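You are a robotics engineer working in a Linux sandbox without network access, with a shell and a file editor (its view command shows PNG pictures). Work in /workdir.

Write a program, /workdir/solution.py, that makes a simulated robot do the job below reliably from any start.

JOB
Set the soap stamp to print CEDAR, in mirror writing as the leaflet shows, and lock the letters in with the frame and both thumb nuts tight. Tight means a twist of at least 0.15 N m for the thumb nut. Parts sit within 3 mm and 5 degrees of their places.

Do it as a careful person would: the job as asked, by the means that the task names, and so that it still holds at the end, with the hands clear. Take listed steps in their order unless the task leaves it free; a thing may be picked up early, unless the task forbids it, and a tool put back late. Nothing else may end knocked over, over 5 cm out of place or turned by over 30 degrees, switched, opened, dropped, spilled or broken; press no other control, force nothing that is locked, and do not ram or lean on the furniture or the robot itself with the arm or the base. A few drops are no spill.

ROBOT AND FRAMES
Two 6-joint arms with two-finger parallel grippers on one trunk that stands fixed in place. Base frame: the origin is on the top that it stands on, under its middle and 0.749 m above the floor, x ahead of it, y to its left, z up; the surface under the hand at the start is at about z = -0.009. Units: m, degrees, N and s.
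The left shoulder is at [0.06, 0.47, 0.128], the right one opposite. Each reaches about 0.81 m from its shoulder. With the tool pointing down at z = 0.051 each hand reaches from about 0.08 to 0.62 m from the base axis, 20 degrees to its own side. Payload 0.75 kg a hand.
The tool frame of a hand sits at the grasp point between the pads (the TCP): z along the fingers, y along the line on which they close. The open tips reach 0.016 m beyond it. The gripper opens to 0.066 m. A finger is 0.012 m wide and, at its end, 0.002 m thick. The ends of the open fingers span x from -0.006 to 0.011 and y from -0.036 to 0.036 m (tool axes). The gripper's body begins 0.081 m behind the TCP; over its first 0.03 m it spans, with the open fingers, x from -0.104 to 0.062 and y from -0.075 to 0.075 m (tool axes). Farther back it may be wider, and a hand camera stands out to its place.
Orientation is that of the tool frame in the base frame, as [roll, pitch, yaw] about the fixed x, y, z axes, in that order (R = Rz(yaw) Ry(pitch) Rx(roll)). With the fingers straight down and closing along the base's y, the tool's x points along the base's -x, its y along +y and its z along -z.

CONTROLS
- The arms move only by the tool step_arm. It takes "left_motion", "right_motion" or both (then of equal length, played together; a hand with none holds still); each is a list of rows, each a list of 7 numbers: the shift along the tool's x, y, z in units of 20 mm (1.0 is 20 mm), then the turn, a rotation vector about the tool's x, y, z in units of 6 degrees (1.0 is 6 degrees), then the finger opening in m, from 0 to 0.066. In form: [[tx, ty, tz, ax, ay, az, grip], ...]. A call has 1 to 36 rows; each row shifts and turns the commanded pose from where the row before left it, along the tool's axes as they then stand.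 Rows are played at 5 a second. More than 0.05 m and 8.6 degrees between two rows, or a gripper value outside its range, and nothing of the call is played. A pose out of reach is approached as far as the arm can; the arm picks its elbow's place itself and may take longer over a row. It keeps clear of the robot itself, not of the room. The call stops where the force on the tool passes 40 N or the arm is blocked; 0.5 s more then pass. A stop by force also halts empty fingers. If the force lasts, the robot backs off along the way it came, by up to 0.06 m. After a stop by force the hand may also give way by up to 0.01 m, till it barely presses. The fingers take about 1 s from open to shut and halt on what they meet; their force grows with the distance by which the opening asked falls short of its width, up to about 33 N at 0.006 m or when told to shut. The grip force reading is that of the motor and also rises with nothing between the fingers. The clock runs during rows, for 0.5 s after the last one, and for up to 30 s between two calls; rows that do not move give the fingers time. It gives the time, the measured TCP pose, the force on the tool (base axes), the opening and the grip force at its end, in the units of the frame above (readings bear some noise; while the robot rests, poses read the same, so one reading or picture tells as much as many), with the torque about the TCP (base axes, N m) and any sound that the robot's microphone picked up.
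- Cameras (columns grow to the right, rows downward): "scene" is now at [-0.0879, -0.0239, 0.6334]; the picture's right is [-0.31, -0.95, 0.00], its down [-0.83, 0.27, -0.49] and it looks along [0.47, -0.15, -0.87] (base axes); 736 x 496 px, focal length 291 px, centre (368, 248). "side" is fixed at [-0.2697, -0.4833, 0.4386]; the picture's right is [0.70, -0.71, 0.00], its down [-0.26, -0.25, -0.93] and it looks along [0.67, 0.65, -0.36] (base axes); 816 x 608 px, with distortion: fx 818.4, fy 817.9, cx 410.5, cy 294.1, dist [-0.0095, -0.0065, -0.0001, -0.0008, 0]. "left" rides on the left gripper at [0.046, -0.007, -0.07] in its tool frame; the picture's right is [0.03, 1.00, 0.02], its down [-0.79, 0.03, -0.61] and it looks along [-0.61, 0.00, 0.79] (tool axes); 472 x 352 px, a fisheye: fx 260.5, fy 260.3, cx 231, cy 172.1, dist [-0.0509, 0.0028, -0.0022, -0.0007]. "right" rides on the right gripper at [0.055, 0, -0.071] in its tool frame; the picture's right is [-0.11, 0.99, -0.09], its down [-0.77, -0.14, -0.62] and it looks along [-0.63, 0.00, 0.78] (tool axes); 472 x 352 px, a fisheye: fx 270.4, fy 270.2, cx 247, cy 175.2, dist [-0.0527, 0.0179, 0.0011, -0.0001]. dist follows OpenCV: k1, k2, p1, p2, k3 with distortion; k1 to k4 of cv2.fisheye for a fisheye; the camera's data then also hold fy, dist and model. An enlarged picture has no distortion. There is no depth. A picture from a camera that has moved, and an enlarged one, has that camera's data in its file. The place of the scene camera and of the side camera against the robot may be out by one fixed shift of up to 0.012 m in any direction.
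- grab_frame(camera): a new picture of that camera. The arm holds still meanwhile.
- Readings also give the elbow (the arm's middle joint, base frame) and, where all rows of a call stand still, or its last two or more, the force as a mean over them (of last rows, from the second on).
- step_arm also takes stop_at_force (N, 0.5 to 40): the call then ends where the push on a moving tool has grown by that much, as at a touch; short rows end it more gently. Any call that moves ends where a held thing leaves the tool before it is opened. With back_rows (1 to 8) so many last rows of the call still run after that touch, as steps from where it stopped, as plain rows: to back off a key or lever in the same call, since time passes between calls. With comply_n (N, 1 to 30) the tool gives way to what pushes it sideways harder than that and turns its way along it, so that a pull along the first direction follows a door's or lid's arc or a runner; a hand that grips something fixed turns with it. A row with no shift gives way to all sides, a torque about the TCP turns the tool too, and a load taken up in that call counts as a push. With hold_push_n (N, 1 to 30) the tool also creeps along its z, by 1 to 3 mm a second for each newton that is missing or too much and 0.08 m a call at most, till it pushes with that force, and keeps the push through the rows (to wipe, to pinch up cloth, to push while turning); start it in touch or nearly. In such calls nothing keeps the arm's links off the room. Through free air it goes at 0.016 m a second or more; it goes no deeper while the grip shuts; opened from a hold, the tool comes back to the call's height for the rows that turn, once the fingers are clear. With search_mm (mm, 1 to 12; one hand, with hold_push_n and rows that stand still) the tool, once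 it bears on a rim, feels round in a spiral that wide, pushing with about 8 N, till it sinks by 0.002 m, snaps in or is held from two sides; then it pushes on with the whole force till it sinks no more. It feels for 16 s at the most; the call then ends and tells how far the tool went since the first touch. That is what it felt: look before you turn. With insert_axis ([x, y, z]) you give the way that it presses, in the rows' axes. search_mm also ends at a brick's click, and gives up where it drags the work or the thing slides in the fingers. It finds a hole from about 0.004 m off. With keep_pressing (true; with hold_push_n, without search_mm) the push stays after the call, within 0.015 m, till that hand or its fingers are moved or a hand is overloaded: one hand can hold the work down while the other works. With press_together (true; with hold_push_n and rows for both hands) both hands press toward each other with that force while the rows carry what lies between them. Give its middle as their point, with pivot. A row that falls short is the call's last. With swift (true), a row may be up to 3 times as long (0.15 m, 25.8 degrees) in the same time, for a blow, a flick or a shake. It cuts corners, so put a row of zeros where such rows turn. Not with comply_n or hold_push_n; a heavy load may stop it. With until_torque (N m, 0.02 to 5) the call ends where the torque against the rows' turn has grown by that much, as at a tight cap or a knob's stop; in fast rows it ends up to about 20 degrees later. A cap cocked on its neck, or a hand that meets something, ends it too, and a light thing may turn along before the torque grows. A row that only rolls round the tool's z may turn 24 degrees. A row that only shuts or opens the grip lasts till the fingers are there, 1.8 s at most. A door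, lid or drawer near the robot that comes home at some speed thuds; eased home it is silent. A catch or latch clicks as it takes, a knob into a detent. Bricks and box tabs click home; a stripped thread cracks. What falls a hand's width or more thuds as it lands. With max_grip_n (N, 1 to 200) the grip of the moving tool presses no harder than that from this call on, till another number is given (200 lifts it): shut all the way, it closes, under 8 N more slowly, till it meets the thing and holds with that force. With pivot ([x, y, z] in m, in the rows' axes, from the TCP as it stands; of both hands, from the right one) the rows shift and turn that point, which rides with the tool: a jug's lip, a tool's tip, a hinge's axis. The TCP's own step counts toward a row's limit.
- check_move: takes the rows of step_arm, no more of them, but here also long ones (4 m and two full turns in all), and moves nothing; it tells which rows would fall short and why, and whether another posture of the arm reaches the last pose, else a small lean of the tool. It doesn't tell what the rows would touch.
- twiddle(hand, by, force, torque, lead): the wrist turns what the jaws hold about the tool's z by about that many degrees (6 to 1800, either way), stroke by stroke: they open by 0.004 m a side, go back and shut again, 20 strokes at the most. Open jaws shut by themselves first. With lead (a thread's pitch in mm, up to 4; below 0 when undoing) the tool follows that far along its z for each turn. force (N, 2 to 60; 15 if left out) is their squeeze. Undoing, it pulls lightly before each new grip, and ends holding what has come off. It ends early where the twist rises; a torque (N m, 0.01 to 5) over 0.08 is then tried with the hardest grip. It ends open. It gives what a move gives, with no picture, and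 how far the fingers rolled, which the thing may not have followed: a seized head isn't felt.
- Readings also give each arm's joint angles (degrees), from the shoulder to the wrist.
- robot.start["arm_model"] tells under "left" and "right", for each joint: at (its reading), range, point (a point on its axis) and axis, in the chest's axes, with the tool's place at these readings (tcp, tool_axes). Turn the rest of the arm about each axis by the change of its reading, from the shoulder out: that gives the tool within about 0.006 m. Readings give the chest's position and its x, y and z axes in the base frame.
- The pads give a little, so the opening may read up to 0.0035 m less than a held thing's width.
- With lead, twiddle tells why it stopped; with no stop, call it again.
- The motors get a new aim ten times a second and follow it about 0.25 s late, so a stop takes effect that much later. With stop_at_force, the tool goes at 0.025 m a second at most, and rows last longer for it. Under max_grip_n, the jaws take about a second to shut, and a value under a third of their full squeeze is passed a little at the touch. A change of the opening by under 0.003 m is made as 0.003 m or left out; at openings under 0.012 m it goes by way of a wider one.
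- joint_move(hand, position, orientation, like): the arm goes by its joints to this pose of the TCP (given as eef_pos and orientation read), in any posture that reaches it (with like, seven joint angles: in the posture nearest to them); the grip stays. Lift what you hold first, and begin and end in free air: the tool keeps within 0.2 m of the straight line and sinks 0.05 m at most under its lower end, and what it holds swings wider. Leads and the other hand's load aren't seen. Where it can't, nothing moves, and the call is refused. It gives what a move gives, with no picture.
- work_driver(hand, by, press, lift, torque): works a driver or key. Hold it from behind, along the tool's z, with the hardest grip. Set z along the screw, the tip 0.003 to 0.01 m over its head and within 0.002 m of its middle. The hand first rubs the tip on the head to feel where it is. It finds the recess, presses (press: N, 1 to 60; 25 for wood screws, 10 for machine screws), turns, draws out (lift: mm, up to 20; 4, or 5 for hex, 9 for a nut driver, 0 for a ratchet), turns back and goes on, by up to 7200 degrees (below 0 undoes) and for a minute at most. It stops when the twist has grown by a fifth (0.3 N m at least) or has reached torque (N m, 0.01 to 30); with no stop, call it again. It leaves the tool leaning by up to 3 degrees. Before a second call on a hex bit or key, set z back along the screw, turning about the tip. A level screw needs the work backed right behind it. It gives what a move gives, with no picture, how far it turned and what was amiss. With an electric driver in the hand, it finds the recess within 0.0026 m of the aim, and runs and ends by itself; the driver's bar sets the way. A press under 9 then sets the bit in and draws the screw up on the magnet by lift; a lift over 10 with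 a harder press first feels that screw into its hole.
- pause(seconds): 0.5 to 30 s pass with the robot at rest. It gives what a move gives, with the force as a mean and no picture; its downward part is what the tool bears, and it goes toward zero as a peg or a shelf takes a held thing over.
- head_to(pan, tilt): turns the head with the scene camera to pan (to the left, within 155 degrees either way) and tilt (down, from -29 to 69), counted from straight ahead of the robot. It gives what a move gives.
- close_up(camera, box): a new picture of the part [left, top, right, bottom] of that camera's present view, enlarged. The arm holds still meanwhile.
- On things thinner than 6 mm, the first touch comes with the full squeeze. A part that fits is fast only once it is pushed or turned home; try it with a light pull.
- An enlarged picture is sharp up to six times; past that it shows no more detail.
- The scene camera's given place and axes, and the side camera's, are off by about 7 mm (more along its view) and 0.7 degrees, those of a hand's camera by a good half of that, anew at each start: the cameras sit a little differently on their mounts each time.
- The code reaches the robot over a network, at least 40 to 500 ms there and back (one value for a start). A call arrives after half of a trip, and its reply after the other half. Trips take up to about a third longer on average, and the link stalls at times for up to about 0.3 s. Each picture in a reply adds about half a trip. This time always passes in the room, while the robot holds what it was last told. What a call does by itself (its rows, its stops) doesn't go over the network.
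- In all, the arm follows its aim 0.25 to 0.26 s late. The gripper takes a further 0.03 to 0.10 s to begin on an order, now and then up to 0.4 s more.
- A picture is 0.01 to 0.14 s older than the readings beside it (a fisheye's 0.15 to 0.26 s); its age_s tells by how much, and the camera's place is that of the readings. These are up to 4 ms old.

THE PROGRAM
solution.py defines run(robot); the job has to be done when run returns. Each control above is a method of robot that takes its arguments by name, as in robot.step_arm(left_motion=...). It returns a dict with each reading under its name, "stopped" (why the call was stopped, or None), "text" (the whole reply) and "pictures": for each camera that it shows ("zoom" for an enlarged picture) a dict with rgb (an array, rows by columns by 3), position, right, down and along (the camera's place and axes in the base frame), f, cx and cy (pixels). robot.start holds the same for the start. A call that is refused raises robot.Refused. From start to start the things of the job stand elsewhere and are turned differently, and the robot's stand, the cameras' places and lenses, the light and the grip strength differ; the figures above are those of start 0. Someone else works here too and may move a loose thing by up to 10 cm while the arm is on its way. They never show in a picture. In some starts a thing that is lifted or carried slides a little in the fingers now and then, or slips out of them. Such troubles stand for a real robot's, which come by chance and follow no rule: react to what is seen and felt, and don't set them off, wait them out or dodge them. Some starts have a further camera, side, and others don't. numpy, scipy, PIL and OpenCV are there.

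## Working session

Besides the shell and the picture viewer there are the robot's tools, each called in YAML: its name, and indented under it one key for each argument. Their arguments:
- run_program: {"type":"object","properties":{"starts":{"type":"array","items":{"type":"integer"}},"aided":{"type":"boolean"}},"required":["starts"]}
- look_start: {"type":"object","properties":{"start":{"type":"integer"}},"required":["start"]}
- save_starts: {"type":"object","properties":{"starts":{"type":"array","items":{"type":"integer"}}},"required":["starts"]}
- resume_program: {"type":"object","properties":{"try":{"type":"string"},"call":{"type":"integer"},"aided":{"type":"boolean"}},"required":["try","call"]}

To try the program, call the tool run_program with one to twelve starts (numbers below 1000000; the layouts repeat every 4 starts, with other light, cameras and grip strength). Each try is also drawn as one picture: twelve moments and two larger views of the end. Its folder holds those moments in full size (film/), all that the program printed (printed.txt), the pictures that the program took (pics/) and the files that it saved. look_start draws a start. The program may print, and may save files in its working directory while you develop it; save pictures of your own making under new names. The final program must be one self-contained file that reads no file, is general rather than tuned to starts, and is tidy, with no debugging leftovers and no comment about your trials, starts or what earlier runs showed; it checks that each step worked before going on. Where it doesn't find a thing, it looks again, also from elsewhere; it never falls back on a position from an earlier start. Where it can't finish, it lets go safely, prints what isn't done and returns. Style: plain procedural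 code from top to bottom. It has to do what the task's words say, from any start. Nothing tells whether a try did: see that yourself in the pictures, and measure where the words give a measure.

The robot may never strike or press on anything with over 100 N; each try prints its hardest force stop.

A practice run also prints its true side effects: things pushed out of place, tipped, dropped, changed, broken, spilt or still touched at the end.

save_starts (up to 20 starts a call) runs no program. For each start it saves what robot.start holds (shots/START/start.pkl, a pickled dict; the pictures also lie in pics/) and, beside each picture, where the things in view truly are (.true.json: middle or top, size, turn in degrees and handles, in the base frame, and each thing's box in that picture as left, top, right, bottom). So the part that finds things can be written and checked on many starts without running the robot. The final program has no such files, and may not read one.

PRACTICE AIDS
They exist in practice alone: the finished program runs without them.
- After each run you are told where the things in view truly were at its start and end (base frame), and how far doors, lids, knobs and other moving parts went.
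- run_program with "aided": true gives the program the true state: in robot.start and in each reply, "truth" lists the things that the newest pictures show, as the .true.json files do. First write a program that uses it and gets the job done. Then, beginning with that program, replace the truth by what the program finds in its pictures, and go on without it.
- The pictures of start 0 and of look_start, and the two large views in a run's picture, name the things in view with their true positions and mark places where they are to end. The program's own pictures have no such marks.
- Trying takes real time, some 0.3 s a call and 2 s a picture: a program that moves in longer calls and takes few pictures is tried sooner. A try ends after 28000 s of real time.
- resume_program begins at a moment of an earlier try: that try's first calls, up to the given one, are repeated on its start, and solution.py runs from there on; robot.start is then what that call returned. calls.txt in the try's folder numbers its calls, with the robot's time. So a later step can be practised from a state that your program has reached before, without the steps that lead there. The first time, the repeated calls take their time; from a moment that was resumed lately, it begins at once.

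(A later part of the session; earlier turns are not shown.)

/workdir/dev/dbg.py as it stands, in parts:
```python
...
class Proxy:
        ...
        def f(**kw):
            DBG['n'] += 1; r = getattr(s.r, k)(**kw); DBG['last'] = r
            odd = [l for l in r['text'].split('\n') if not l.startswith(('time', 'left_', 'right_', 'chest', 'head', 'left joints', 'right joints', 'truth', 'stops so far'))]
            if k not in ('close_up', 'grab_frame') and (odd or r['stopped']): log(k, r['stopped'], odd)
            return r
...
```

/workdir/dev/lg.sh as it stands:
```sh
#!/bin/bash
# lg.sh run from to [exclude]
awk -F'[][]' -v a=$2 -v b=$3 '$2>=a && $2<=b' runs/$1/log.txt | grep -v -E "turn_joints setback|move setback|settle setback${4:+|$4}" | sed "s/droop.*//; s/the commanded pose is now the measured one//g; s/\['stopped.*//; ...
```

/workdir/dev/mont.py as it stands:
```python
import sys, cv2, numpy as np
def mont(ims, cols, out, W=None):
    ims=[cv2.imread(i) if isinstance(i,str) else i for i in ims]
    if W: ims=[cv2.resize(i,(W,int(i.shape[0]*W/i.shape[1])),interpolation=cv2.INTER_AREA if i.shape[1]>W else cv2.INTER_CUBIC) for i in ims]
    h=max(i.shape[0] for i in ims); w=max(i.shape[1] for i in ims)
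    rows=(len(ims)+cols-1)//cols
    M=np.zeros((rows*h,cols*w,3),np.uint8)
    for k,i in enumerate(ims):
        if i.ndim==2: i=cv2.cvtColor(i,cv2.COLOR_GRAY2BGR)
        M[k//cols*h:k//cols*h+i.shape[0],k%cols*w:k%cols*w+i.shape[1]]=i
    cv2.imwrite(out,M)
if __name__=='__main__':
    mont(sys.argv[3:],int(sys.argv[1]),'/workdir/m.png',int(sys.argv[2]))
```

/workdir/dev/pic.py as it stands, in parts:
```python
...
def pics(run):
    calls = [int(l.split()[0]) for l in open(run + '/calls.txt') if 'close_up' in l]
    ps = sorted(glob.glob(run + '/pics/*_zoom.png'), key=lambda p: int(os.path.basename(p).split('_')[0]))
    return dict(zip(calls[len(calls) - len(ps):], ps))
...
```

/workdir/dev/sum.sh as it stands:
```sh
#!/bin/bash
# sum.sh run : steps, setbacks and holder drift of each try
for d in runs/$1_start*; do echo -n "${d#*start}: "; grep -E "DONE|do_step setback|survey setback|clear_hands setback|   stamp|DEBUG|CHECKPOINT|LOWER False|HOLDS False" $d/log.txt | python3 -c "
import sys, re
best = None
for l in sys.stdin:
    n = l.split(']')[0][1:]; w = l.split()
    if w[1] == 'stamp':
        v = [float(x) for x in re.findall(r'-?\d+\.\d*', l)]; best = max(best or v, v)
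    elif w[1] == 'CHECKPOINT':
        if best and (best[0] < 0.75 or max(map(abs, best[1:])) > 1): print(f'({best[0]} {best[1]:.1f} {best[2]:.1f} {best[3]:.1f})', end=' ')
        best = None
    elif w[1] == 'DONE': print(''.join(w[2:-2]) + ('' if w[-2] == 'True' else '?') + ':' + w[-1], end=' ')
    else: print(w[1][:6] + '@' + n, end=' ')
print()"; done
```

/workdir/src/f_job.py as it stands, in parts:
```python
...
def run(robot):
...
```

```bash
cd /workdir && cp -r src src_029 && dev/sum.sh 029 | cut -c1-1500
```

```text
74: C:35 E:36 D:28 A:32 R:31 do_ste@239 frame?:20 LOWER@315 LOWER@321 frame:50 do_ste@354 nut1:114 do_ste@506 nut2:98 
75: C:41 E:34 D:33 A:35 R:31 do_ste@249 do_ste@267 frame?:23 frame:39 do_ste@370 nut1:111 do_ste@520 nut2?:21 nut2:119 
76: C:31 E:29 D:38 A:34 R:38 do_ste@236 (0.53 0.2 -0.0 -0.0) do_ste@281 (0.52 -0.1 0.1 0.1) do_ste@323 (0.48 0.0 0.1 -0.0) do_ste@355 (0.49 -0.0 -0.0 0.0) do_ste@402 (0.72 0.0 0.1 -0.0) E:19 (0.73 -1.1 -0.2 -0.0) C:18 frame?:20 frame:31 do_ste@583 nut1?:20 do_ste@638 nut1?:23 do_ste@698 do_ste@732 HOLDS@782 do_ste@800 (0.8 1.1 0.2 -0.3) do_ste@824 nut1?:17 nut1?:14 nut1?:14 do_ste@935 clear_@937 (0.83 -0.3 -1.2 1.0) HOLDS@995 do_ste@997 (0.82 -0.6 -2.0 1.6) do_ste@1016 nut1?:14 nut1?:16 nut1?:14 do_ste@1154 clear_@1155 (0.82 -0.4 -1.2 0.9) nut1?:14 nut1?:15 nut1?:15 nut1?:14 nut1?:14 HOLDS@1393 do_ste@1394 (0.82 -0.4 -1.1 0.9) nut1?:14 nut1?:14 do_ste@1499 clear_@1501 (0.83 -0.6 -2.0 1.6) nut1?:14 nut1?:16 do_ste@1613 clear_@1614 do_ste@1640 clear_@1641 
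77: C:37 E:31 D:36 A:34 R:36 do_ste@246 frame?:20 frame:31 do_ste@344 do_ste@369 do_ste@435 nut1?:16 nut1?:14 nut1?:15 nut1?:15 nut1?:18 nut1?:14 nut1?:15 nut1?:17 nut1?:14 nut1?:14 nut1?:14 nut1?:14 nut1?:17 nut1?:13 nut1?:13 nut1?:16 nut1?:16 nut1?:14 nut1?:14 nut1?:15 nut1?:16 nut1?:14 nut1?:14 nut1?:14 nut1?:16 nut1?:14 nut1?:16 nut1?:14 nut1?:14 nut1?:15 nut1?:14 nut1?:14 nut1?:20 nut1?:14 nut1?:14 nut1?:14 nut1?:14 nut1?:14 do_ste@1559 
78: C:38 E:31 do_ste@112 D:32 A:26 R:28 do_ste@237 (0.66 -0.4 0.0 0.0) do_ste@276 (0.66 -0.0 0.0 0.0) do_ste@316 (0.7 -0.0 -0.0 -0.0) frame?:21 frame:33 do_ste@425 do_ste@445 nut1?:24 do_ste@526 nut1:121 do_ste@686 nut2?:19 nut2:108 
79: C:28 E:33 D:33 A:32 R:33 do_ste@224 frame?:20 frame:40 do_ste@326 do_ste@337 do_ste@347 do_ste@357 do_ste@367 do_ste@377 do_ste@387 do_ste@397 
80: C:30 E:33 do_ste@106 D:36 A:36 R:26 do_ste@252 (0.66 -0.6 -0.1 0.1) frame:36 do_ste@337 do_ste@349 nut1:94 do_ste@474 nut2?:20 nut2:93 
81: C:37 E:35 D:32 A:31 R:32 do_ste@232 frame?:20 frame:38 do_ste@334 nut1:79 do_ste@451 do_ste@490 nut2?:14 do_ste@545 clear_@548 (0.82 -22.5 -5.3 3.4) do_ste@579 clear_@582 (0.83 -6.8 -1.8 1.3) nut2?:14 nut2?:13 do_ste@662 clear_@665 (0.86 -6.3 -1.9 1.5) nut2?:14 nut2?:13 nut2?:13 nut2?:16 nut2?:15 nut2?:14 nut2?:12 nut2?:20 (0.88 -0.6 -1.2 1.1) nut2?:13 HOLDS@957 do_ste@959 (0.89 -5.4 -0.6 0.5) nut2?:13 nut2?:14 nut2?:12 nut2?:14 nut2?:14 (0.89 -0.1 1.0 0.8) nut2:36 
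```

```bash
cd /workdir && dev/lg.sh 029_start81 448 585 "stamp|discover|PATCHES|UPRIGHT" | cut -c1-170
```

```text
[448] move [-0.55 0.71 0.94 0.11 -0.05 -0.11] 
[449] move [ 0.15 1.19 -1.53 0.17 -0.55 -0.29] 
[449] INJECT drop nut 2 25
[450] move [-1.27 -0.97 1.74 -0.05 0.48 0. ] 
[451] set_fingers setback nut 2 slipped out of the fingers
[451] do_step setback nut 2 slipped out of the fingers
[452] fingers 10.0 gap 9.9 0.0
[460] SEEK 4 missing []
[460] CHECKPOINT 460 1018
[460] PLAN nut 2 left goals 2 w 24.5 from [293.43 310.88 0. ] tilt 0 head 40 lean 0 to [251.23 186.88 32.96] tilt 0 head 109 lean 0
[461] move [ 0.48 4.63 -0.87 0.32 -0.04 0.18] 
[462] sight nut 2 0.78 [295.89 313.54 7.26 -3.42 6.46 39.9 ]
[463] move [ 0.46 -4.12 2.36 -0.43 -0.33 -0.29] 
[463] settle 0 calls 1.13 [ 0.46 -4.12 2.36 -0.43 -0.33 -0.29]
[464] sight nut 2 0.75 [295.39 313.08 3.32 -2.63 6.88 39.57]
[465] move [ 0.18 -1.59 0.9 -0.47 -0.05 -0.02] 
[465] settle 0 calls 0.43 [ 0.18 -1.59 0.9 -0.47 -0.05 -0.02]
[466] settle 1 calls 0.56 [-0.04 0.35 -0.8 0.44 0.32 0.07]
[467] fingers 0 gap 22.7 16.2
[468] move [-0.33 -0.23 2.5 -0.16 0. -0.17] 
[469] move [-0.63 -0.15 0.47 -0.23 0.08 -0.39] 
[470] move [ 0.79 0.38 -0.02 -0.11 -0.32 -0.19] 
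[471] move [-0.74 -0.92 -2.76 0.21 -0.07 0.06] 
[472] grip True [-0.47 -0.13 -1.5 -0.79 0.92 -1.45]
[472] look holder 0.86 trim [ 0.36 -0.44 -1.81 0.02 -0.04 -0.15] held 0.25 [-54.81 1.91 45.81 0.82 -0.67 25.46]
[472] refit C 0.0 [33.53 0.24 11.41 0.76]
[472] refit E 0.0 [17.32 0.15 11.41 0.65]
[472] refit D 0.0 [ 1.13 0.06 11.41 -0.81]
[472] refit A 0.0 [-15.23 -0.01 11.41 0.16]
[472] refit nut 1 0.0 [56.26 -0.23 25.9 18. ]
[472] inspect {'C': [33.5, 0.2, 0.8], 'E': [17.3, 0.1, 0.7], 'D': [1.1, -0.0, -0.7], 'A': [-15.5, -0.2, 0.3], 'R': [-32.6, -0.1, -1.3], 'frame': [-0.1, -0.4, -0.2], 'nut 
[473] move [ 0.88 1.87 -1.69 0.41 -0.55 0.26] 
[474] grip True [-0.57 -0.19 -1.47 -1.11 1.52 -6.56]
[474] look holder 0.99 trim [ 0.32 -0.26 -1.45 0.07 -0.03 -0.18] held 0.36 [-55.76 -2.04 39.38 -0.12 -0.1 22.18]
[480] settle 6 calls 0.5 [-0.92 -0.58 5.05 -0.36 0.44 -0.5 ]
[481] sink 1 0.13 [-56.16 0.39 32.59 0.04 0.4 26.4 ] [-2.7, 5.5, 1.3]
[482] roll 53.99999999999994 0.07 0.4 22.7
[483] grip True [-0.35 -0.2 0.23 -2.34 8.14 -6.84]
[483] look holder 1.0 trim [-0.36 -0.52 -1.09 0.17 -0.11 -0.14] held 0.38 [-55.69 -0.18 33.95 -1.3 -7.68 -27. ]
[487] grip True [ 0.44 -0.04 1.74 -1.45 8.63 -7.05]
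[487] look holder 0.82 trim [-0.36 0.6 -6.59 -0.11 -0.16 -1. ] held 0.37 [-55.75 -0.09 35.6 -1.49 -8.89 -28.01]
[489] fingers 34.5 gap 34.6 0.0
[489] HOLDS True [-1.9, 2.6, -2.6]
[490] look holder 0.96 trim [-0.78 -0.58 -1.64 0.02 -0.26 -0.21]
[490] nut_gap setback nut 2 is not seen on its stud
[490] do_step setback nut 2 is not seen on its stud
[491] move [ 0.77 0.69 2.37 -0.28 0.17 0.08] 
[492] move [ 1.29 0.6 -1.24 0.33 -0.24 0.23] 
[502] move [ 0.53 -0.47 -1.3 -0.29 0.33 -0.02] 
[504] move [-1.11 0.72 -0.02 0.08 -0.24 0.14] 
[506] move [ 0.19 0.87 -3.48 -0.09 -0.1 0.26] 
[508] STRAY nut 2 True ['nut 2'] [(array([251.33, 187. , 34.65]), array([-0. , 0.09, 1. ]), np.float64(33.6))] supports [0.71, 0.62, 0.69, 0.52] 4
[508] SEEK 12 missing []
[508] CHECKPOINT 508 1110
[508] PLAN nut 2 left goals 2 w 24.5 from [251.33 187. 34.65] tilt 5 head 80 lean 5 to [251.23 187.02 32.96] tilt 0 head 109 lean 0
[509] move [-1.27 -1.07 2.3 -0.15 0.21 -0.21] 
[510] sight nut 2 0.81 [250.96 188.23 36.7 -5.82 3.45 78.24]
[511] move [-1.19 -0.67 1.48 -0.35 0.07 -0.05] 
[511] settle 0 calls 0.28 [-1.19 -0.67 1.48 -0.35 0.07 -0.05]
[512] sight nut 2 0.78 [251.47 187.25 34.94 -6.46 6.06 77.53]
[513] move [ 0.82 1.3 0.62 -0.2 0.07 0.25] 
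[513] settle 0 calls 0.47 [ 0.82 1.3 0.62 -0.2 0.07 0.25]
[514] settle 1 calls 0.36 [ 0.19 0.13 -0.1 -0.25 0.03 0.33]
[515] fingers 0 gap 23.0 16.5
[516] grip True [-1.02 0.01 -1.85 0.47 0.53 -0.19]
[516] look holder 0.94 trim [-0.65 -0.4 -1.05 0.12 -0.06 -0.04] held 0.46 [-54.61 0.03 31.99 0.74 -8.62 -4.06]
[520] grip True [-0.86 -0.06 -2.61 0.44 -2.61 -1.76]
[520] look holder 0.76 trim [ 0.49 0.19 -6.12 -0.1 -0.07 -0.99] held 0.49 [-53.71 0.07 31.25 1.41 -6.43 -7.23]
[522] fingers 34.5 gap 34.2 0.0
[522] HOLDS True [-2.3, 1.5, -1.1]
[522] DONE nut 2 False 14
[523] move [-0.05 1.4 0.17 -0.08 0.27 -0.24] 
[524] move [ 1.65 -0.7 1.32 -0.07 -0.35 0. ] 
[529] move [ 0.53 0.34 -0.54 -0.13 0.27 0.04] 
[531] move [-0.31 0.02 -1.08 0.04 -0.2 -0.2 ] 
[533] move [ 0.28 -0.38 -3.91 0.14 -0.29 0.35] 
[535] CHECKPOINT 535 1160
[535] PLAN nut 2 left goals 2 w 24.5 from [250.57 187.48 34.65] tilt 7 head 80 lean 7 to [250.42 187.44 32.96] tilt 0 head 109 lean 0
[536] move [-0.33 -1.7 0.95 -0.13 0.08 0.2 ] 
[537] sight nut 2 0.73 [250.03 188.63 36. -6.09 3.16 78.61]
[538] move [-2.28 -2.23 5.26 -0.86 0.53 0.02] 
[538] settle 0 calls 0.93 [-2.28 -2.23 5.26 -0.86 0.53 0.02]
[539] sight nut 2 0.78 [250.34 187.76 34.86 -6.34 6.35 79.51]
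[540] move [-0.02 -0.84 -2.13 0.2 -0.17 -0.21] 
[540] settle 0 calls 0.42 [-0.02 -0.84 -2.13 0.2 -0.17 -0.21]
[540] settle 0 calls 0.67 [-0.02 -0.84 0.87 0.2 -0.17 -0.21]
[541] fingers 0 gap 23.0 16.2
[542] grip True [-0.93 -0.06 -2.03 -0.05 0.47 -1.88]
[542] look holder 0.94 trim [-0.49 -0.49 -1.13 0.04 -0.03 -0.07] held 0.45 [-54.67 -0.01 32.05 0.43 -8.74 -4.45]
[545] grip False [-0.93 -0.06 -2.03 -0.05 0.47 -1.88]
[545] look setback nut 2 does not sit right in the fingers
[545] holds_fast setback nut 2 does not sit right in the fingers
[545] do_step setback nut 2 does not sit right in the fingers
[546] move [ 1.28 7.18 -6.9 1.1 -0.76 -0.29] 
[547] move [-0.42 5.39 -2.39 0.72 -0.37 -0.5 ] 
[548] step_arm stopped in row 5 (left hand): the held thing left the tool; 
[548] clear_hands setback nut 2 slipped out of the fingers
[549] fingers 10.0 gap 9.9 0.0
[565] move [-1.75 0.56 -1.28 -0.23 0.25 0.29] 
[567] move [ 0.4 0.74 -1.33 0.21 -0.23 -0.26] 
[569] move [-0.73 1.24 -1.67 0.21 -0.32 0.3 ] 
[571] STRAY nut 2 True ['nut 2'] [(array([244.81, 210.2 , 36.07]), array([ 0.11, -0.02, 0.99]), np.float64(34.9))] supports [0.61, 0.67, 0.6, 0.6] 3
[571] SEEK 12 missing []
[571] CHECKPOINT 571 1230
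[571] PLAN nut 2 left goals 2 w 24.5 from [244.81 210.2 36.07] tilt 6 head 80 lean 6 to [245.01 210.82 32.96] tilt 0 head 112 lean 0
[572] move [ 0.9 0.01 1.15 -0.22 0.14 -0.11] 
[573] sight nut 2 0.8 [244.51 212.37 37.43 -6.78 3.64 79.8 ]
[574] move [-0.89 -1.27 0.61 -0.32 0.22 0.09] 
[574] settle 0 calls 0.38 [-0.89 -1.27 0.61 -0.32 0.22 0.09]
[575] sight nut 2 0.78 [244.88 211.28 34.9 -6.46 5.86 77.53]
[576] move [-2. -0.8 1.11 -0.02 0.26 -0.21] 
[576] settle 0 calls 0.54 [-2. -0.8 1.11 -0.02 0.26 -0.21]
[577] settle 1 calls 0.65 [-0.43 -0.55 0.09 0.22 0.11 0.18]
[578] fingers 0 gap 23.0 15.7
[579] grip False [0. 0. 0. 0. 0. 0.]
[579] look setback nut 2 does not sit right in the fingers
[579] holds_fast setback nut 2 does not sit right in the fingers
[579] do_step setback nut 2 does not sit right in the fingers
[580] move [-0.86 5.54 -4.02 0.85 -0.5 -0.42] 
[581] move [-0.02 2.31 -0.66 0.33 -0.32 -0.09] 
[582] step_arm stopped in row 4 (left hand): the held thing left the tool; 
[582] clear_hands setback nut 2 slipped out of the fingers
[583] fingers 10.0 gap 9.9 0.0
```

```bash
cd /workdir && dev/lg.sh 029_start81 1120 1190 "stamp|discover|PATCHES|UPRIGHT" | cut -c1-170
```

```text
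[1120] move [ 1.92 0.43 -0.61 0.04 -0.41 0.05] 
[1120] settle 0 calls 0.59 [ 1.92 0.43 -0.61 0.04 -0.41 0.05]
[1121] settle 1 calls 0.46 [ 0.26 0.03 -0.63 -0. -0.17 0.07]
[1122] fingers 0 gap 23.0 16.1
[1123] grip True [ 0.36 0. 0.76 0.35 -0.9 -2.18]
[1123] look holder 0.99 trim [ 0.1 -0.23 -1.04 -0.05 0.16 -0.09] held 0.92 [55.8 0.09 25.99 0. -0.55 15.76]
[1127] grip True [ 0.46 0.16 0.58 1.28 -0.06 -4.11]
[1127] look holder 0.89 trim [-1.51 -0.76 -4.15 0.08 0.24 -1.27] held 0.86 [55.57 -0.15 26.92 -0.85 -1.8 13.04]
[1129] fingers 34.5 gap 34.2 0.1
[1129] HOLDS True [1.8, -2.3, -5.0]
[1129] DONE nut 2 False 14
[1130] move [ 0.2 0.35 2.25 0.02 -0.03 -0.12] 
[1131] move [ 0.14 -1.81 1.54 -0. -0.01 -0.33] 
[1135] CHECKPOINT 1135 2210
[1135] INPLACE nut 2 left head 109
[1136] move [-0.04 0.68 0.45 -0.05 0.19 -0.21] 
[1137] look holder 0.89 trim [ 0.51 0.04 -2.1 0.04 -0.03 -0.04]
[1137] refit A 0.0 [-15.54 -0.33 11.41 0.07]
[1137] refit R 0.0 [-31.74 -0.38 11.41 -0.51]
[1137] inspect {'C': [33.1, -0.3, 0.3], 'E': [16.8, 0.0, 0.5], 'D': [0.7, -0.1, 1.0], 'A': [-15.6, -0.3, -0.0], 'R': [-31.7, -0.4, -0.5], 'frame': [-0.1, -0.3, 0.1], 'nut
[1138] move [-0.57 -0.88 1.13 -0.01 0.09 0.22] 
[1138] settle 0 calls 0.28 [-0.57 -0.88 1.13 -0.01 0.09 0.22]
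[1139] look holder 0.92 trim [ 0.27 0.01 -1.78 -0.08 0.05 -0.02]
[1139] refit A 0.0 [-15.6 -0.29 11.41 -0.05]
[1139] refit R 0.0 [-31.74 -0.38 11.41 -0.51]
[1139] inspect {'C': [33.0, -0.3, -0.3], 'E': [16.8, -0.0, -0.3], 'D': [0.6, -0.1, -0.1], 'A': [-15.6, -0.3, -0.1], 'R': [-31.7, -0.4, -0.5], 'frame': [-0.1, -0.3, 0.2], 
[1140] move [-1.1 -0.88 0.7 -0.03 0.07 0.15] 
[1140] settle 0 calls 0.32 [-1.1 -0.88 0.7 -0.03 0.07 0.15]
[1141] look holder 0.96 trim [ 0.15 0.31 -1.48 -0.23 0.02 0.01]
[1141] NUT gap 0.33 0.84 [55.62 -0.01 26.26] hand [-1.02 -0.86 3.69 -0.01 0.18 0.16]
[1143] settle 2 calls 0.22 [ 0.2 0.07 -0.33 0.17 -0.3 0.17]
[1145] look holder 0.94 trim [ 0.37 0.34 -1.21 -0.25 0.06 0.21]
[1145] NUT gap 0.31 0.86 [55.64 -0.01 26.24] hand [ 4.43 0.8 -2.18 0.42 -1.07 -0.07]
[1147] settle 2 calls 0.68 [-0.68 -0.37 0.31 0.01 0.47 -0.19]
[1149] look holder 0.95 trim [ 0.31 0.07 -1.17 -0.29 0.07 -0.04]
[1149] NUT gap 0.42 0.84 [55.6 -0.02 26.35] hand [-1.95 0.01 2.89 -0.06 1.03 -1.12]
[1150] settle 1 calls 0.56 [-0.28 0.25 0.84 -0.03 0.43 -0.08]
[1151] fingers 0 gap 23.0 16.4
[1152] roll 6 0.08 0.45 23.0
[1153] roll 3 0.0 0.15 22.7
[1154] roll 3 0.07 0.24 22.7
[1155] roll 3 0.16 0.54 22.7
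[1156] roll 3 0.19 1.24 22.7
[1157] roll 3 0.31 1.65 22.7
[1158] roll 3 0.25 1.53 22.7
[1159] fingers 34.5 gap 34.9 0.1
[1159] TWIST 19 True
[1160] look holder 0.88 trim [-0.18 0.15 -1.34 -0.36 0.02 -0.01]
[1160] NUT gap 0.04 0.84 [55.8 -0.02 25.97] hand [ 1.81 -0.63 -0.92 -0.02 -0.09 -23.41]
[1162] settle 2 calls 0.45 [-0.28 -0.34 -0.44 -0.1 0.06 -0.07]
[1163] fingers 0 gap 23.0 18.1
[1164] roll 6 0.1 0.6 23.0
[1165] roll 3 0.18 0.71 23.0
[1166] roll 3 0.07 0.51 22.7
[1167] roll 3 0.21 1.0 22.7
[1168] roll 3 0.23 1.41 22.7
[1169] roll 3 0.26 1.81 22.7
[1170] roll 3 0.3 1.21 23.0
[1171] fingers 34.5 gap 33.9 0.2
[1171] TWIST 20 True
[1171] DONE nut 2 True 36
[1172] move [ 0.54 1.83 -0.26 0.22 -0.17 -0.06] 
[1173] move [ 1.55 -0.77 -0.49 -0.1 -0.2 0.04] 
[1181] CHECKPOINT 1181 2319
```

```bash
cd /workdir && d=runs/029_start81; python3 dev/mont.py 4 480 $d/v0462.jpg $d/v0464.jpg $d/v0472.jpg $d/v0474.jpg $d/v0483.jpg $d/v0487.jpg $d/v0490.jpg $d/v0512.jpg
```

```text
(no output)
```

View /workdir/m.png

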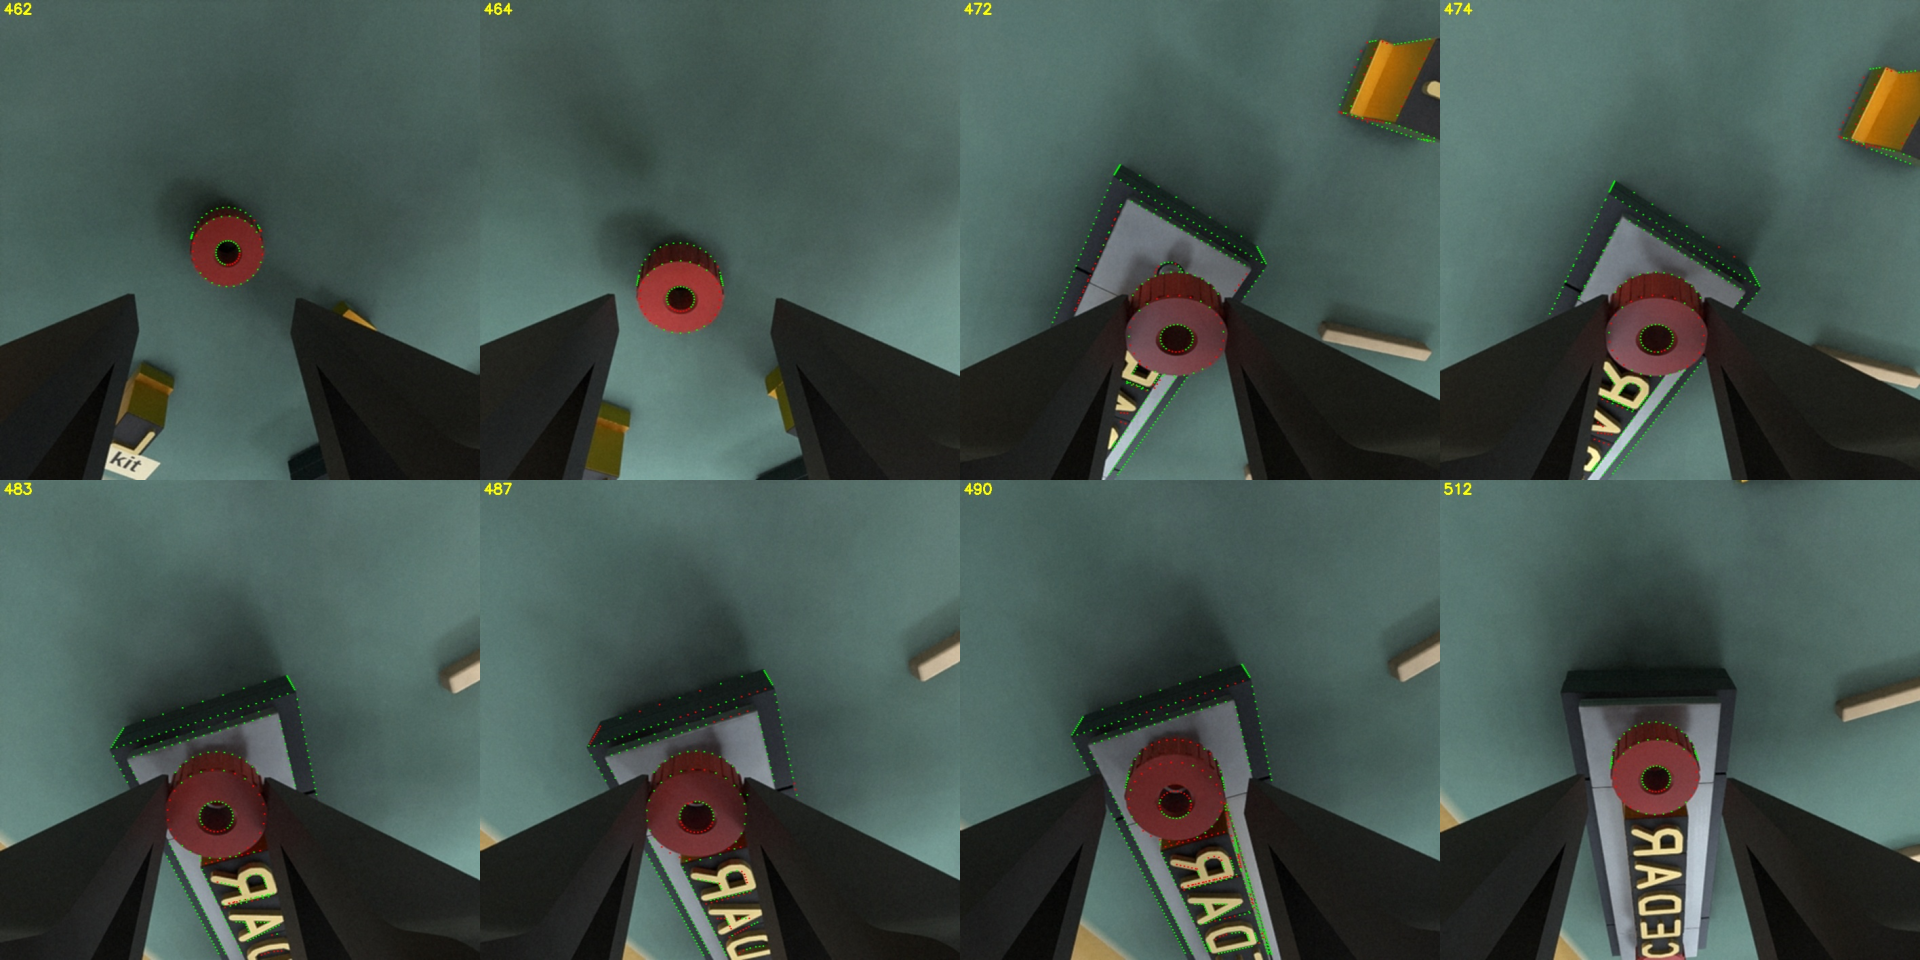

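```bash
cd /workdir && dev/lg.sh 029_start77 342 470 "stamp|discover|PATCHES|UPRIGHT|refit|move|inspect" | cut -c1-170
```

```text
[342] INJECT drop nut 1 4
[344] set_fingers setback nut 1 slipped out of the fingers
[344] do_step setback nut 1 slipped out of the fingers
[345] fingers 10.0 gap 10.0 0.1
[354] SEEK 4 missing []
[354] CHECKPOINT 354 664
[354] PLAN nut 1 left goals 2 w 24.4 from [260.26 239.58 0. ] tilt 0 head 40 lean 0 to [255.79 188.57 32.87] tilt 0 head 109 lean 0
[356] sight nut 1 0.86 [262.22 241.38 8.11 -3.17 7.05 39.93]
[357] settle 0 calls 1.26 [-0.44 -4.66 2.96 -0.82 -0.25 -0.27]
[358] sight nut 1 0.8 [262.29 240.57 3.59 -3.04 7.86 40.18]
[359] settle 0 calls 0.46 [-0.13 -2.04 1.92 -0.27 -0.1 0.01]
[361] settle 2 calls 0.55 [ 0.28 -0.65 0.49 0.05 -0.04 0.21]
[362] fingers 0 gap 23.0 16.4
[367] grip True [ 0.59 -0.1 1.35 0.27 4.95 0.88]
[367] look holder 0.95 trim [ 0.31 -0.75 -0.98 0.07 0.06 -0.1 ] held 0.36 [-56.59 -0.06 48.78 0.6 -4.15 27.71]
[369] grip False [ 4.06 -0.31 1.39 -1.34 -10.75 7.66]
[369] look setback nut 1 does not sit right in the fingers
[369] do_step setback nut 1 does not sit right in the fingers
[376] CHECKPOINT 376 707
[378] grip True [-0.6 -0.07 -2.64 0.5 0.48 7.87]
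[379] settle 0 calls 0.53 [ 1.38 0.87 2.13 0.2 -0.1 -0.11]
[382] sink 3 2.53 [109.92 -2.5 1.03 -0.75 0.97 -21.79] [-0.5, 4.2, 10.9]
[383] fingers 33.0 gap 33.0 0.0
[403] STRAY nut 1 True ['nut 1'] [(array([229.72, 26.19, 2.89]), array([ 0.02, -0.12, 0.99]), np.float64(1.5))] supports [0.62, 0.6, 0.64, 0.61] 4
[403] SEEK 12 missing []
[403] CHECKPOINT 403 754
[403] PLAN nut 1 left goals 2 w 24.4 from [229.72 26.19 2.89] tilt 7 head 42 lean 7 to [240.3 78.4 32.87] tilt 0 head 100 lean 0
[405] sight nut 1 0.89 [229.85 25.7 9.68 -4.13 6.33 40.14]
[406] settle 0 calls 0.58 [ 1.59 -1.07 0.88 -0.16 0.16 0.06]
[407] sight nut 1 0.8 [230.34 24.78 3.66 -2.71 7.5 42.14]
[408] settle 0 calls 0.2 [-0.45 0.65 -0.31 0.2 0.15 -0.07]
[410] settle 2 calls 0.72 [ 0.31 -0.18 0.63 0.16 -0.04 -0.13]
[411] fingers 0 gap 22.6 15.9
[416] grip True [-1.24 0. -3.6 0.62 1.23 -4.08]
[416] look holder 0.93 trim [ 0.6 0.15 -1.96 0.11 0.1 0.11] held 0.57 [58.08 1.46 48.28 -0.45 -1.81 13.91]
[418] grip True [-0.95 -0.08 -3.21 0.12 0.11 -5.15]
[418] look holder 0.96 trim [ 0.6 0.64 -1.69 0.1 0.17 0.05] held 0.46 [55.4 0.04 41.92 0.18 1.45 17.19]
[423] settle 5 calls 0.38 [-0.71 -0.06 5.02 -0.3 0.73 -0.27]
[426] sink 3 0.75 [56.11 0.44 33.13 0.17 -0.11 17.74] [-4.2, 9.5, 3.9]
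[427] roll 36.0 0.09 0.7 22.6
[428] grip True [-0.17 0.06 -2.08 0.18 7.63 -6. ]
[428] look holder 0.98 trim [-0.11 -0.14 -1.42 0.2 0.03 -0.03] held 0.35 [ 56.21 -0.09 34.29 -0.7 -7.2 -18.68]
[432] grip True [-0.26 0.1 -2.11 0.16 8.74 -6.66]
[432] look holder 0.97 trim [ 0.41 -1.02 -1.96 0.38 -0.16 0.3 ] held 0.8 [ 57.01 -0.21 34.74 -0.77 -8.12 -19.3 ]
[434] fingers 34.4 gap 34.5 0.1
[434] HOLDS True [3.1, -7.3, -1.9]
[435] look holder 0.97 trim [ 0.41 1.32 -1.27 0.37 -0.29 0.25]
[435] nut_gap setback nut 1 is not seen on its stud
[435] do_step setback nut 1 is not seen on its stud
[454] STRAY nut 1 True ['nut 1'] [(array([239.44, 78.51, 35.61]), array([-0.11, -0. , 0.99]), np.float64(34.4))] supports [0.64, 0.63, 0.71, 0.64] 4
[454] SEEK 12 missing []
[454] CHECKPOINT 454 851
[454] PLAN nut 1 left goals 2 w 24.4 from [239.44 78.51 35.61] tilt 6 head 86 lean 6 to [255.94 188.61 32.87] tilt 0 head 109 lean 0
[456] sight nut 1 0.78 [239.1 78.52 36.25 -6.07 3.75 85.16]
[457] settle 0 calls 0.43 [-1.05 -1.41 2.41 -0.32 0.15 -0.09]
[458] sight nut 1 0.78 [239.29 78.12 35.42 -5.62 5.76 85.57]
[459] settle 0 calls 0.28 [-0.86 0.81 0.15 -0.21 0.23 -0.02]
[462] settle 3 calls 0.18 [ 0.06 -0.14 -0.05 -0.09 0.03 0.17]
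[463] fingers 0 gap 23.1 16.4
[464] grip True [ 0.4 -0.03 -1.43 0.25 0.18 -0.13]
[464] look holder 0.99 trim [-0.19 -0.46 -1.32 -0.01 0.02 0.06] held 0.39 [57.7 0.07 32.65 0.35 -7.76 4.26]
[468] grip True [ 0.02 0.03 -1.7 0.4 1.79 -0.34]
[468] look holder 0.94 trim [ 0.32 -1.83 -3.46 0.16 0.02 0.11] held 0.77 [58.36 -0.02 32.84 0.36 -9.23 3.98]
[470] fingers 34.4 gap 34.2 0.1
[470] HOLDS True [3.8, -6.1, -3.2]
[470] DONE nut 1 False 16
```

```bash
cd /workdir && dev/lg.sh 029_start81 322 360 "stamp|discover|PATCHES|UPRIGHT|refit|move|inspect" | cut -c1-150 | head -40; cat dev/pic.py; python3 dev/pic.py 029_start81 464 474 483 490
```

```text
[322] settle 0 calls 0.41 [ 1.13 -0.85 -1.74 -0.02 -0.23 0.11]
[323] sight nut 1 0.9 [399.13 16.91 3.46 -0.12 0.22 20. ]
[324] settle 0 calls 0.45 [-0.25 -1.82 2.49 -0.42 -0.04 0.06]
[327] settle 3 calls 0.89 [-0.1 1.11 -1.09 0.22 -0.06 -0.02]
[328] fingers 0 gap 23.0 16.5
[332] INJECT drop nut 1 -1
[334] set_fingers setback nut 1 slipped out of the fingers
[334] do_step setback nut 1 slipped out of the fingers
[335] fingers 10.0 gap 9.9 0.1
[351] STRAY nut 1 True ['nut 1'] [(array([235.11, 76.08, 33.84]), array([0., 0., 1.]), np.float64(33.8))] supports [0.9, 0.92, 0.93, 0.91] 4
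[351] SEEK 12 missing []
[351] CHECKPOINT 351 663
[351] INPLACE nut 1 left head 100
[353] look holder 0.95 trim [ 0.41 -0.31 -2.09 0.07 0.01 0.2 ]
[354] settle 0 calls 0.27 [-0.9 -0.43 0.53 0.31 0.15 0.18]
[355] look holder 0.94 trim [ 0.23 -0.06 -1.97 0.16 0.1 0.13]
[356] settle 0 calls 0.29 [-0.95 -0.91 0.68 -0.03 0.13 -0.02]
[357] look holder 1.0 trim [ 0.24 -0.09 -1.59 0.15 0.1 0.24]
[357] NUT gap 7.05 0.88 [55.92 0.09 32.98] hand [-0.76 -0.88 4.91 -0.01 0.14 0.05]
[358] settle 1 calls 0.37 [-0.42 -0.03 0.44 0.2 -0.34 0.03]
[360] look holder 0.99 trim [ 0.1 0.09 -1.28 0.16 0.15 0.51]
[360] NUT gap 6.61 0.89 [55.87 0.08 32.54] hand [ 1.48 -0.07 -0.47 0.49 -0.77 0.19]
"""pic.py run call... -> paths of the pictures taken at those calls"""
import sys, glob, os
def pics(run):
    calls = [int(l.split()[0]) for l in open(run + '/calls.txt') if 'close_up' in l]
    ps = sorted(glob.glob(run + '/pics/*_zoom.png'), key=lambda p: int(os.path.basename(p).split('_')[0]))
    return dict(zip(calls[len(calls) - len(ps):], ps))
if __name__ == '__main__':
    p = pics('runs/' + sys.argv[1]); print(*[p[int(n)] for n in sys.argv[2:] if int(n) in p])
runs/029_start81/pics/517_zoom.png runs/029_start81/pics/528_zoom.png runs/029_start81/pics/537_zoom.png runs/029_start81/pics/544_zoom.png
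```

```bash
cd /workdir && dev/lg.sh 029_start74 354 420 "stamp|discover|PATCHES|UPRIGHT|refit|move|inspect|settle" | cut -c1-150 | head -30; python3 - <<'E'
import sys; sys.path.insert(0,'dev')
from pic import pics
import cv2, numpy as np
def crop(run, n):
    im = cv2.imread(pics('runs/'+run)[n]); f = im.astype(int)
    m = ((f[...,2] - f[...,1]) > 35) & (f[...,1] - f[...,0] < 25)
    k, lab, st, c = cv2.connectedComponentsWithStats(m.astype(np.uint8)); j = 1 + st[1:,4].argmax()
    x, y = c[j].astype(int); r = int(max(st[j,2:4]) * 0.7)
    p = cv2.copyMakeBorder(im, r, r, r, r, 0)[y:y+2*r, x:x+2*r]
    p = (255 * (p / 200.) ** 0.6).clip(0,255).astype(np.uint8)
    p = cv2.resize(p, (450, 450), interpolation=cv2.INTER_CUBIC); cv2.putText(p, f'{run[-2:]}:{n}', (5, 20), 0, .7, (0,255,255), 2); return p
a = [crop('029_start81', n) for n in (321, 323, 355, 357)]
b = [crop('029_start81', n) for n in (462, 464, 474, 490)]
cv2.imwrite('m.png', np.vstack([np.hstack(a), np.hstack(b)]))
E
```

```text
[354] set_fingers setback nut 1 slipped out of the fingers
[354] do_step setback nut 1 slipped out of the fingers
[355] fingers 10.0 gap 10.1 0.0
[372] STRAY nut 1 True ['nut 1'] [(array([221.23, 155.35, 31.93]), array([-0., 0., 1.]), np.float64(31.9))] supports [0.93, 0.9, 0.89, 0.91] 5
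[372] SEEK 12 missing []
[372] CHECKPOINT 372 597
[372] PLAN nut 1 left goals 2 w 28.2 from [221.23 155.35 31.93] tilt 0 head 37 lean 0 to [203. 148.05 37.95] tilt 0 head 128 lean 0
[374] sight nut 1 0.91 [221.29 155.46 32.68 -0. 0.07 37.2 ]
[376] sight nut 1 0.92 [221.25 155.22 32.27 -0.12 0.04 37.2 ]
[384] fingers 0 gap 26.6 15.9
[388] grip True [ 0.45 0.16 -0.81 0.35 -0.21 -0.13]
[388] look holder 1.0 trim [ 1. 0.45 -1.75 0.02 -0.05 -0. ] held 0.89 [-67.83 -0.07 51.58 -0.13 1.07 26.83]
[390] grip True [ 0.25 0.04 -1.42 0.09 -0.33 0.02]
[390] look holder 1.0 trim [ 1.09 0.72 -1.72 -0.05 -0.05 -0.11] held 0.96 [-62.55 0.33 46. 0.19 -0.44 26.85]
[399] sink 3 0.51 [-63.88 0.27 37.96 0.18 0.57 26.87] [-5.0, 8.9, 6.1]
[400] roll 54.0 0.06 0.83 26.4
[401] grip True [ 0.91 0.06 -0.2 -0.01 0.86 -1.22]
[401] look holder 1.0 trim [ 0.6 0.61 -1.42 0.1 -0.16 0.11] held 0.92 [-64.58 0.02 38.88 0.06 -0.18 -27.59]
[405] grip True [ 0.77 0.14 -3.81 0.65 1.39 -1.64]
[405] look holder 1.0 trim [ 0.28 0.47 -1.68 0.17 -0.3 0.11] held 0.79 [-64.61 -0.11 39.07 -0.35 -0.86 -27.88]
[407] fingers 38.2 gap 38.2 0.1
[407] HOLDS True [0.1, -0.7, -4.1]
[408] look holder 0.99 trim [ 0.27 0.42 -1.51 0.22 -0.42 0.08]
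[408] NUT gap 9.34 0.89 [-64.71 -0.12 39.2 ] hand [ -0.78 0.22 3.92 -0.75 -0.2 -53.49]
[413] look holder 1.0 trim [ 0.86 0.46 -1.58 0.28 -0.36 -3.27]
[413] NUT gap 8.34 0.92 [-64.62 -0.33 38.2 ] hand [ 1.11 -1.52 -1.13 0.07 -0.57 -4.12]
[416] look holder 1.0 trim [ 0.74 0.28 -1.75 0.2 -0.28 -2.69]
[416] NUT gap 7.52 0.93 [-64.51 -0.18 37.38] hand [-1.89 0.38 3.87 0.31 0.6 -0.06]
```

View /workdir/m.png

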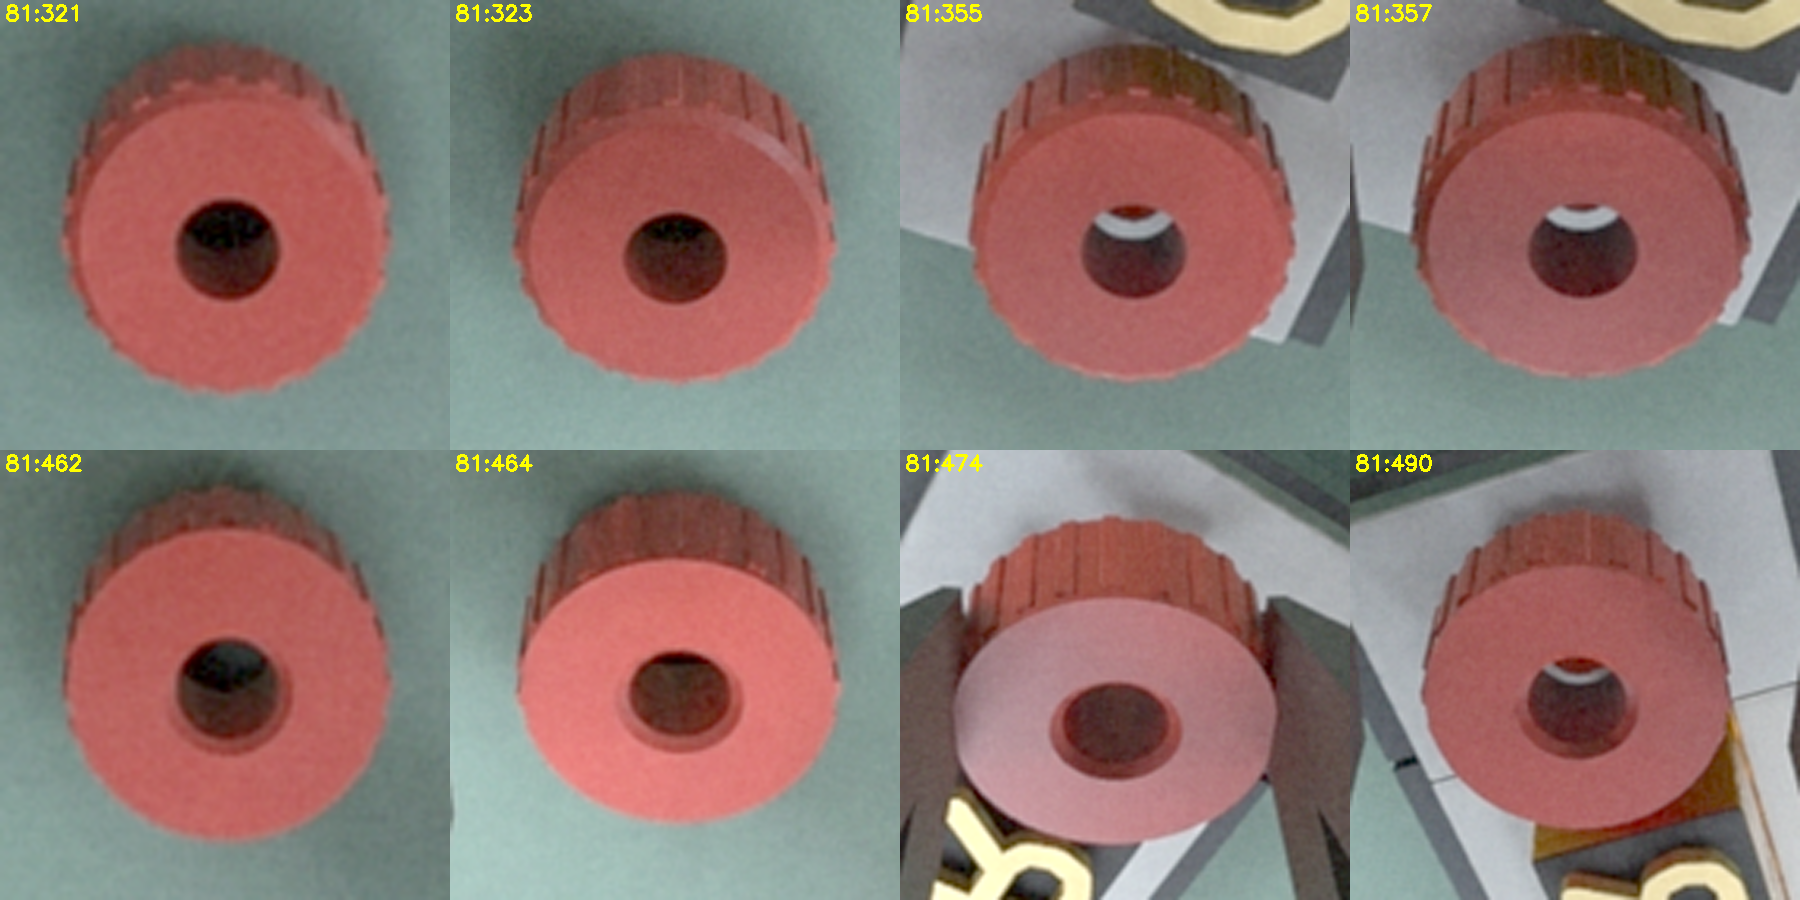

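```bash
cd /workdir && dev/lg.sh 029_start79 324 348 "stamp|refit|inspect" | cut -c1-170; echo ----; dev/lg.sh 029_start81 955 1010 "stamp|refit|inspect|move|settle|grip|look" | cut -c1-170; ls runs/029_start79/*.jpg | tail -8;  ls runs/029_start*/stray*
```

```text
[324] move [-1.23 1.4 0.76 0.22 0.53 -0.01] 
[324] INJECT drop nut 1 22
[325] move [ 0.25 -0.29 0.71 0.14 0.21 -0.08] 
[326] set_fingers setback nut 1 slipped out of the fingers
[326] do_step setback nut 1 slipped out of the fingers
[327] fingers 10.0 gap 9.9 0.0
[335] discover nut 1 1.54
[335] UPRIGHT nut 1 [352.99 69.02 0. 0. 0. 0. ]
[335] SEEK 4 missing []
[335] CHECKPOINT 335 681
[335] PLAN nut 1 left goals 2 w 28.5 from [352.99 69.02 0. ] tilt 0 head 40 lean 0 to [315.55 53.95 38.39] tilt 0 head 107 lean 0
[336] move [ 0.29 -1.22 -0.47 -0.53 -0.16 0.02] 
[337] sight setback nut 1 is not where it was
[337] do_step setback nut 1 is not where it was
[345] discover nut 1 1.55
[345] UPRIGHT nut 1 [353.09 69.08 0. 0. 0. 0. ]
[345] SEEK 4 missing []
[345] CHECKPOINT 345 697
[345] PLAN nut 1 left goals 2 w 28.5 from [353.09 69.08 0. ] tilt 0 head 40 lean 0 to [315.54 53.93 38.39] tilt 0 head 107 lean 0
[346] move [ 0.4 -1.43 -0.21 -0.59 -0.24 0.19] 
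[347] sight setback nut 1 is not where it was
[347] do_step setback nut 1 is not where it was
----
[957] HOLDS False None
[959] step_arm stopped in row 4 (left hand): the held thing left the tool; 
[959] do_step setback nut 2 slipped out of the fingers
[960] fingers 10.0 gap 9.9 0.1
[970] discover nut 2 0.0
[970] UPRIGHT nut 2 None
[970] PATCHES nut 2 [(0.55, array([247., 240., 15.])), (0.45, array([575., 140., 15.])), (0.38, array([575., 364., 15.])), (0.33, array([561., -25., 15.]))]
[978] STRAY nut 2 True ['nut 2'] [(array([234.77, 231.49, 35.57]), array([ 0.01, -0.11, 0.99]), np.float64(34.4))] supports [0.64, 0.61, 0.63, 0.51] 4
[978] SEEK 12 missing []
[978] CHECKPOINT 978 1924
[978] PLAN nut 2 left goals 2 w 24.5 from [234.77 231.49 35.57] tilt 6 head 81 lean 6 to [234.77 231.76 32.96] tilt 0 head 117 lean 0
[980] sight nut 2 0.81 [234.35 233.36 36.89 -7.49 3.13 80.13]
[982] sight nut 2 0.75 [234.65 232.5 35.07 -6.63 6.19 80.62]
[984] fingers 0 gap 22.7 16.3
[991] fingers 34.5 gap 34.6 0.0
[991] HOLDS True [0.8, -1.2, -2.6]
[991] DONE nut 2 False 13
[1004] CHECKPOINT 1004 1975
[1004] PLAN nut 2 left goals 2 w 24.5 from [233.84 231.75 36.11] tilt 7 head 81 lean 7 to [234. 231.65 32.96] tilt 0 head 118 lean 0
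[1006] sight nut 2 0.71 [233.26 233.92 37.21 -7.11 3.2 80.4 ]
[1008] sight nut 2 0.78 [233.88 232.86 35.01 -6.48 5.99 80.89]
runs/029_start79/v0317.jpg
runs/029_start79/v0337.jpg
runs/029_start79/v0347.jpg
runs/029_start79/v0357.jpg
runs/029_start79/v0367.jpg
runs/029_start79/v0377.jpg
runs/029_start79/v0387.jpg
runs/029_start79/v0397.jpg
runs/029_start74/stray_257.pkl
runs/029_start74/stray_372.pkl
runs/029_start74/stray_524.pkl
runs/029_start75/stray_267.pkl
runs/029_start75/stray_282.pkl
runs/029_start75/stray_388.pkl
runs/029_start75/stray_538.pkl
runs/029_start76/stray_1014.pkl
runs/029_start76/stray_1032.pkl
runs/029_start76/stray_1058.pkl
runs/029_start76/stray_1172.pkl
runs/029_start76/stray_1198.pkl
runs/029_start76/stray_1206.pkl
runs/029_start76/stray_1301.pkl
runs/029_start76/stray_1327.pkl
runs/029_start76/stray_1411.pkl
runs/029_start76/stray_1437.pkl
runs/029_start76/stray_1518.pkl
runs/029_start76/stray_1544.pkl
runs/029_start76/stray_1632.pkl
runs/029_start76/stray_266.pkl
runs/029_start76/stray_313.pkl
runs/029_start76/stray_355.pkl
runs/029_start76/stray_382.pkl
runs/029_start76/stray_426.pkl
runs/029_start76/stray_465.pkl
runs/029_start76/stray_506.pkl
runs/029_start76/stray_600.pkl
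runs/029_start76/stray_636.pkl
runs/029_start76/stray_654.pkl
runs/029_start76/stray_818.pkl
runs/029_start76/stray_842.pkl
runs/029_start76/stray_954.pkl
runs/029_start76/stray_980.pkl
runs/029_start77/stray_264.pkl
runs/029_start77/stray_403.pkl
runs/029_start77/stray_454.pkl
runs/029_start78/stray_268.pkl
runs/029_start78/stray_309.pkl
runs/029_start78/stray_343.pkl
runs/029_start78/stray_443.pkl
runs/029_start78/stray_462.pkl
runs/029_start78/stray_545.pkl
runs/029_start78/stray_704.pkl
runs/029_start79/stray_241.pkl
runs/029_start80/stray_283.pkl
runs/029_start80/stray_492.pkl
runs/029_start81/stray_1068.pkl
runs/029_start81/stray_1107.pkl
runs/029_start81/stray_1115.pkl
runs/029_start81/stray_249.pkl
runs/029_start81/stray_351.pkl
runs/029_start81/stray_508.pkl
runs/029_start81/stray_571.pkl
runs/029_start81/stray_601.pkl
runs/029_start81/stray_684.pkl
runs/029_start81/stray_943.pkl
runs/029_start81/stray_978.pkl
```

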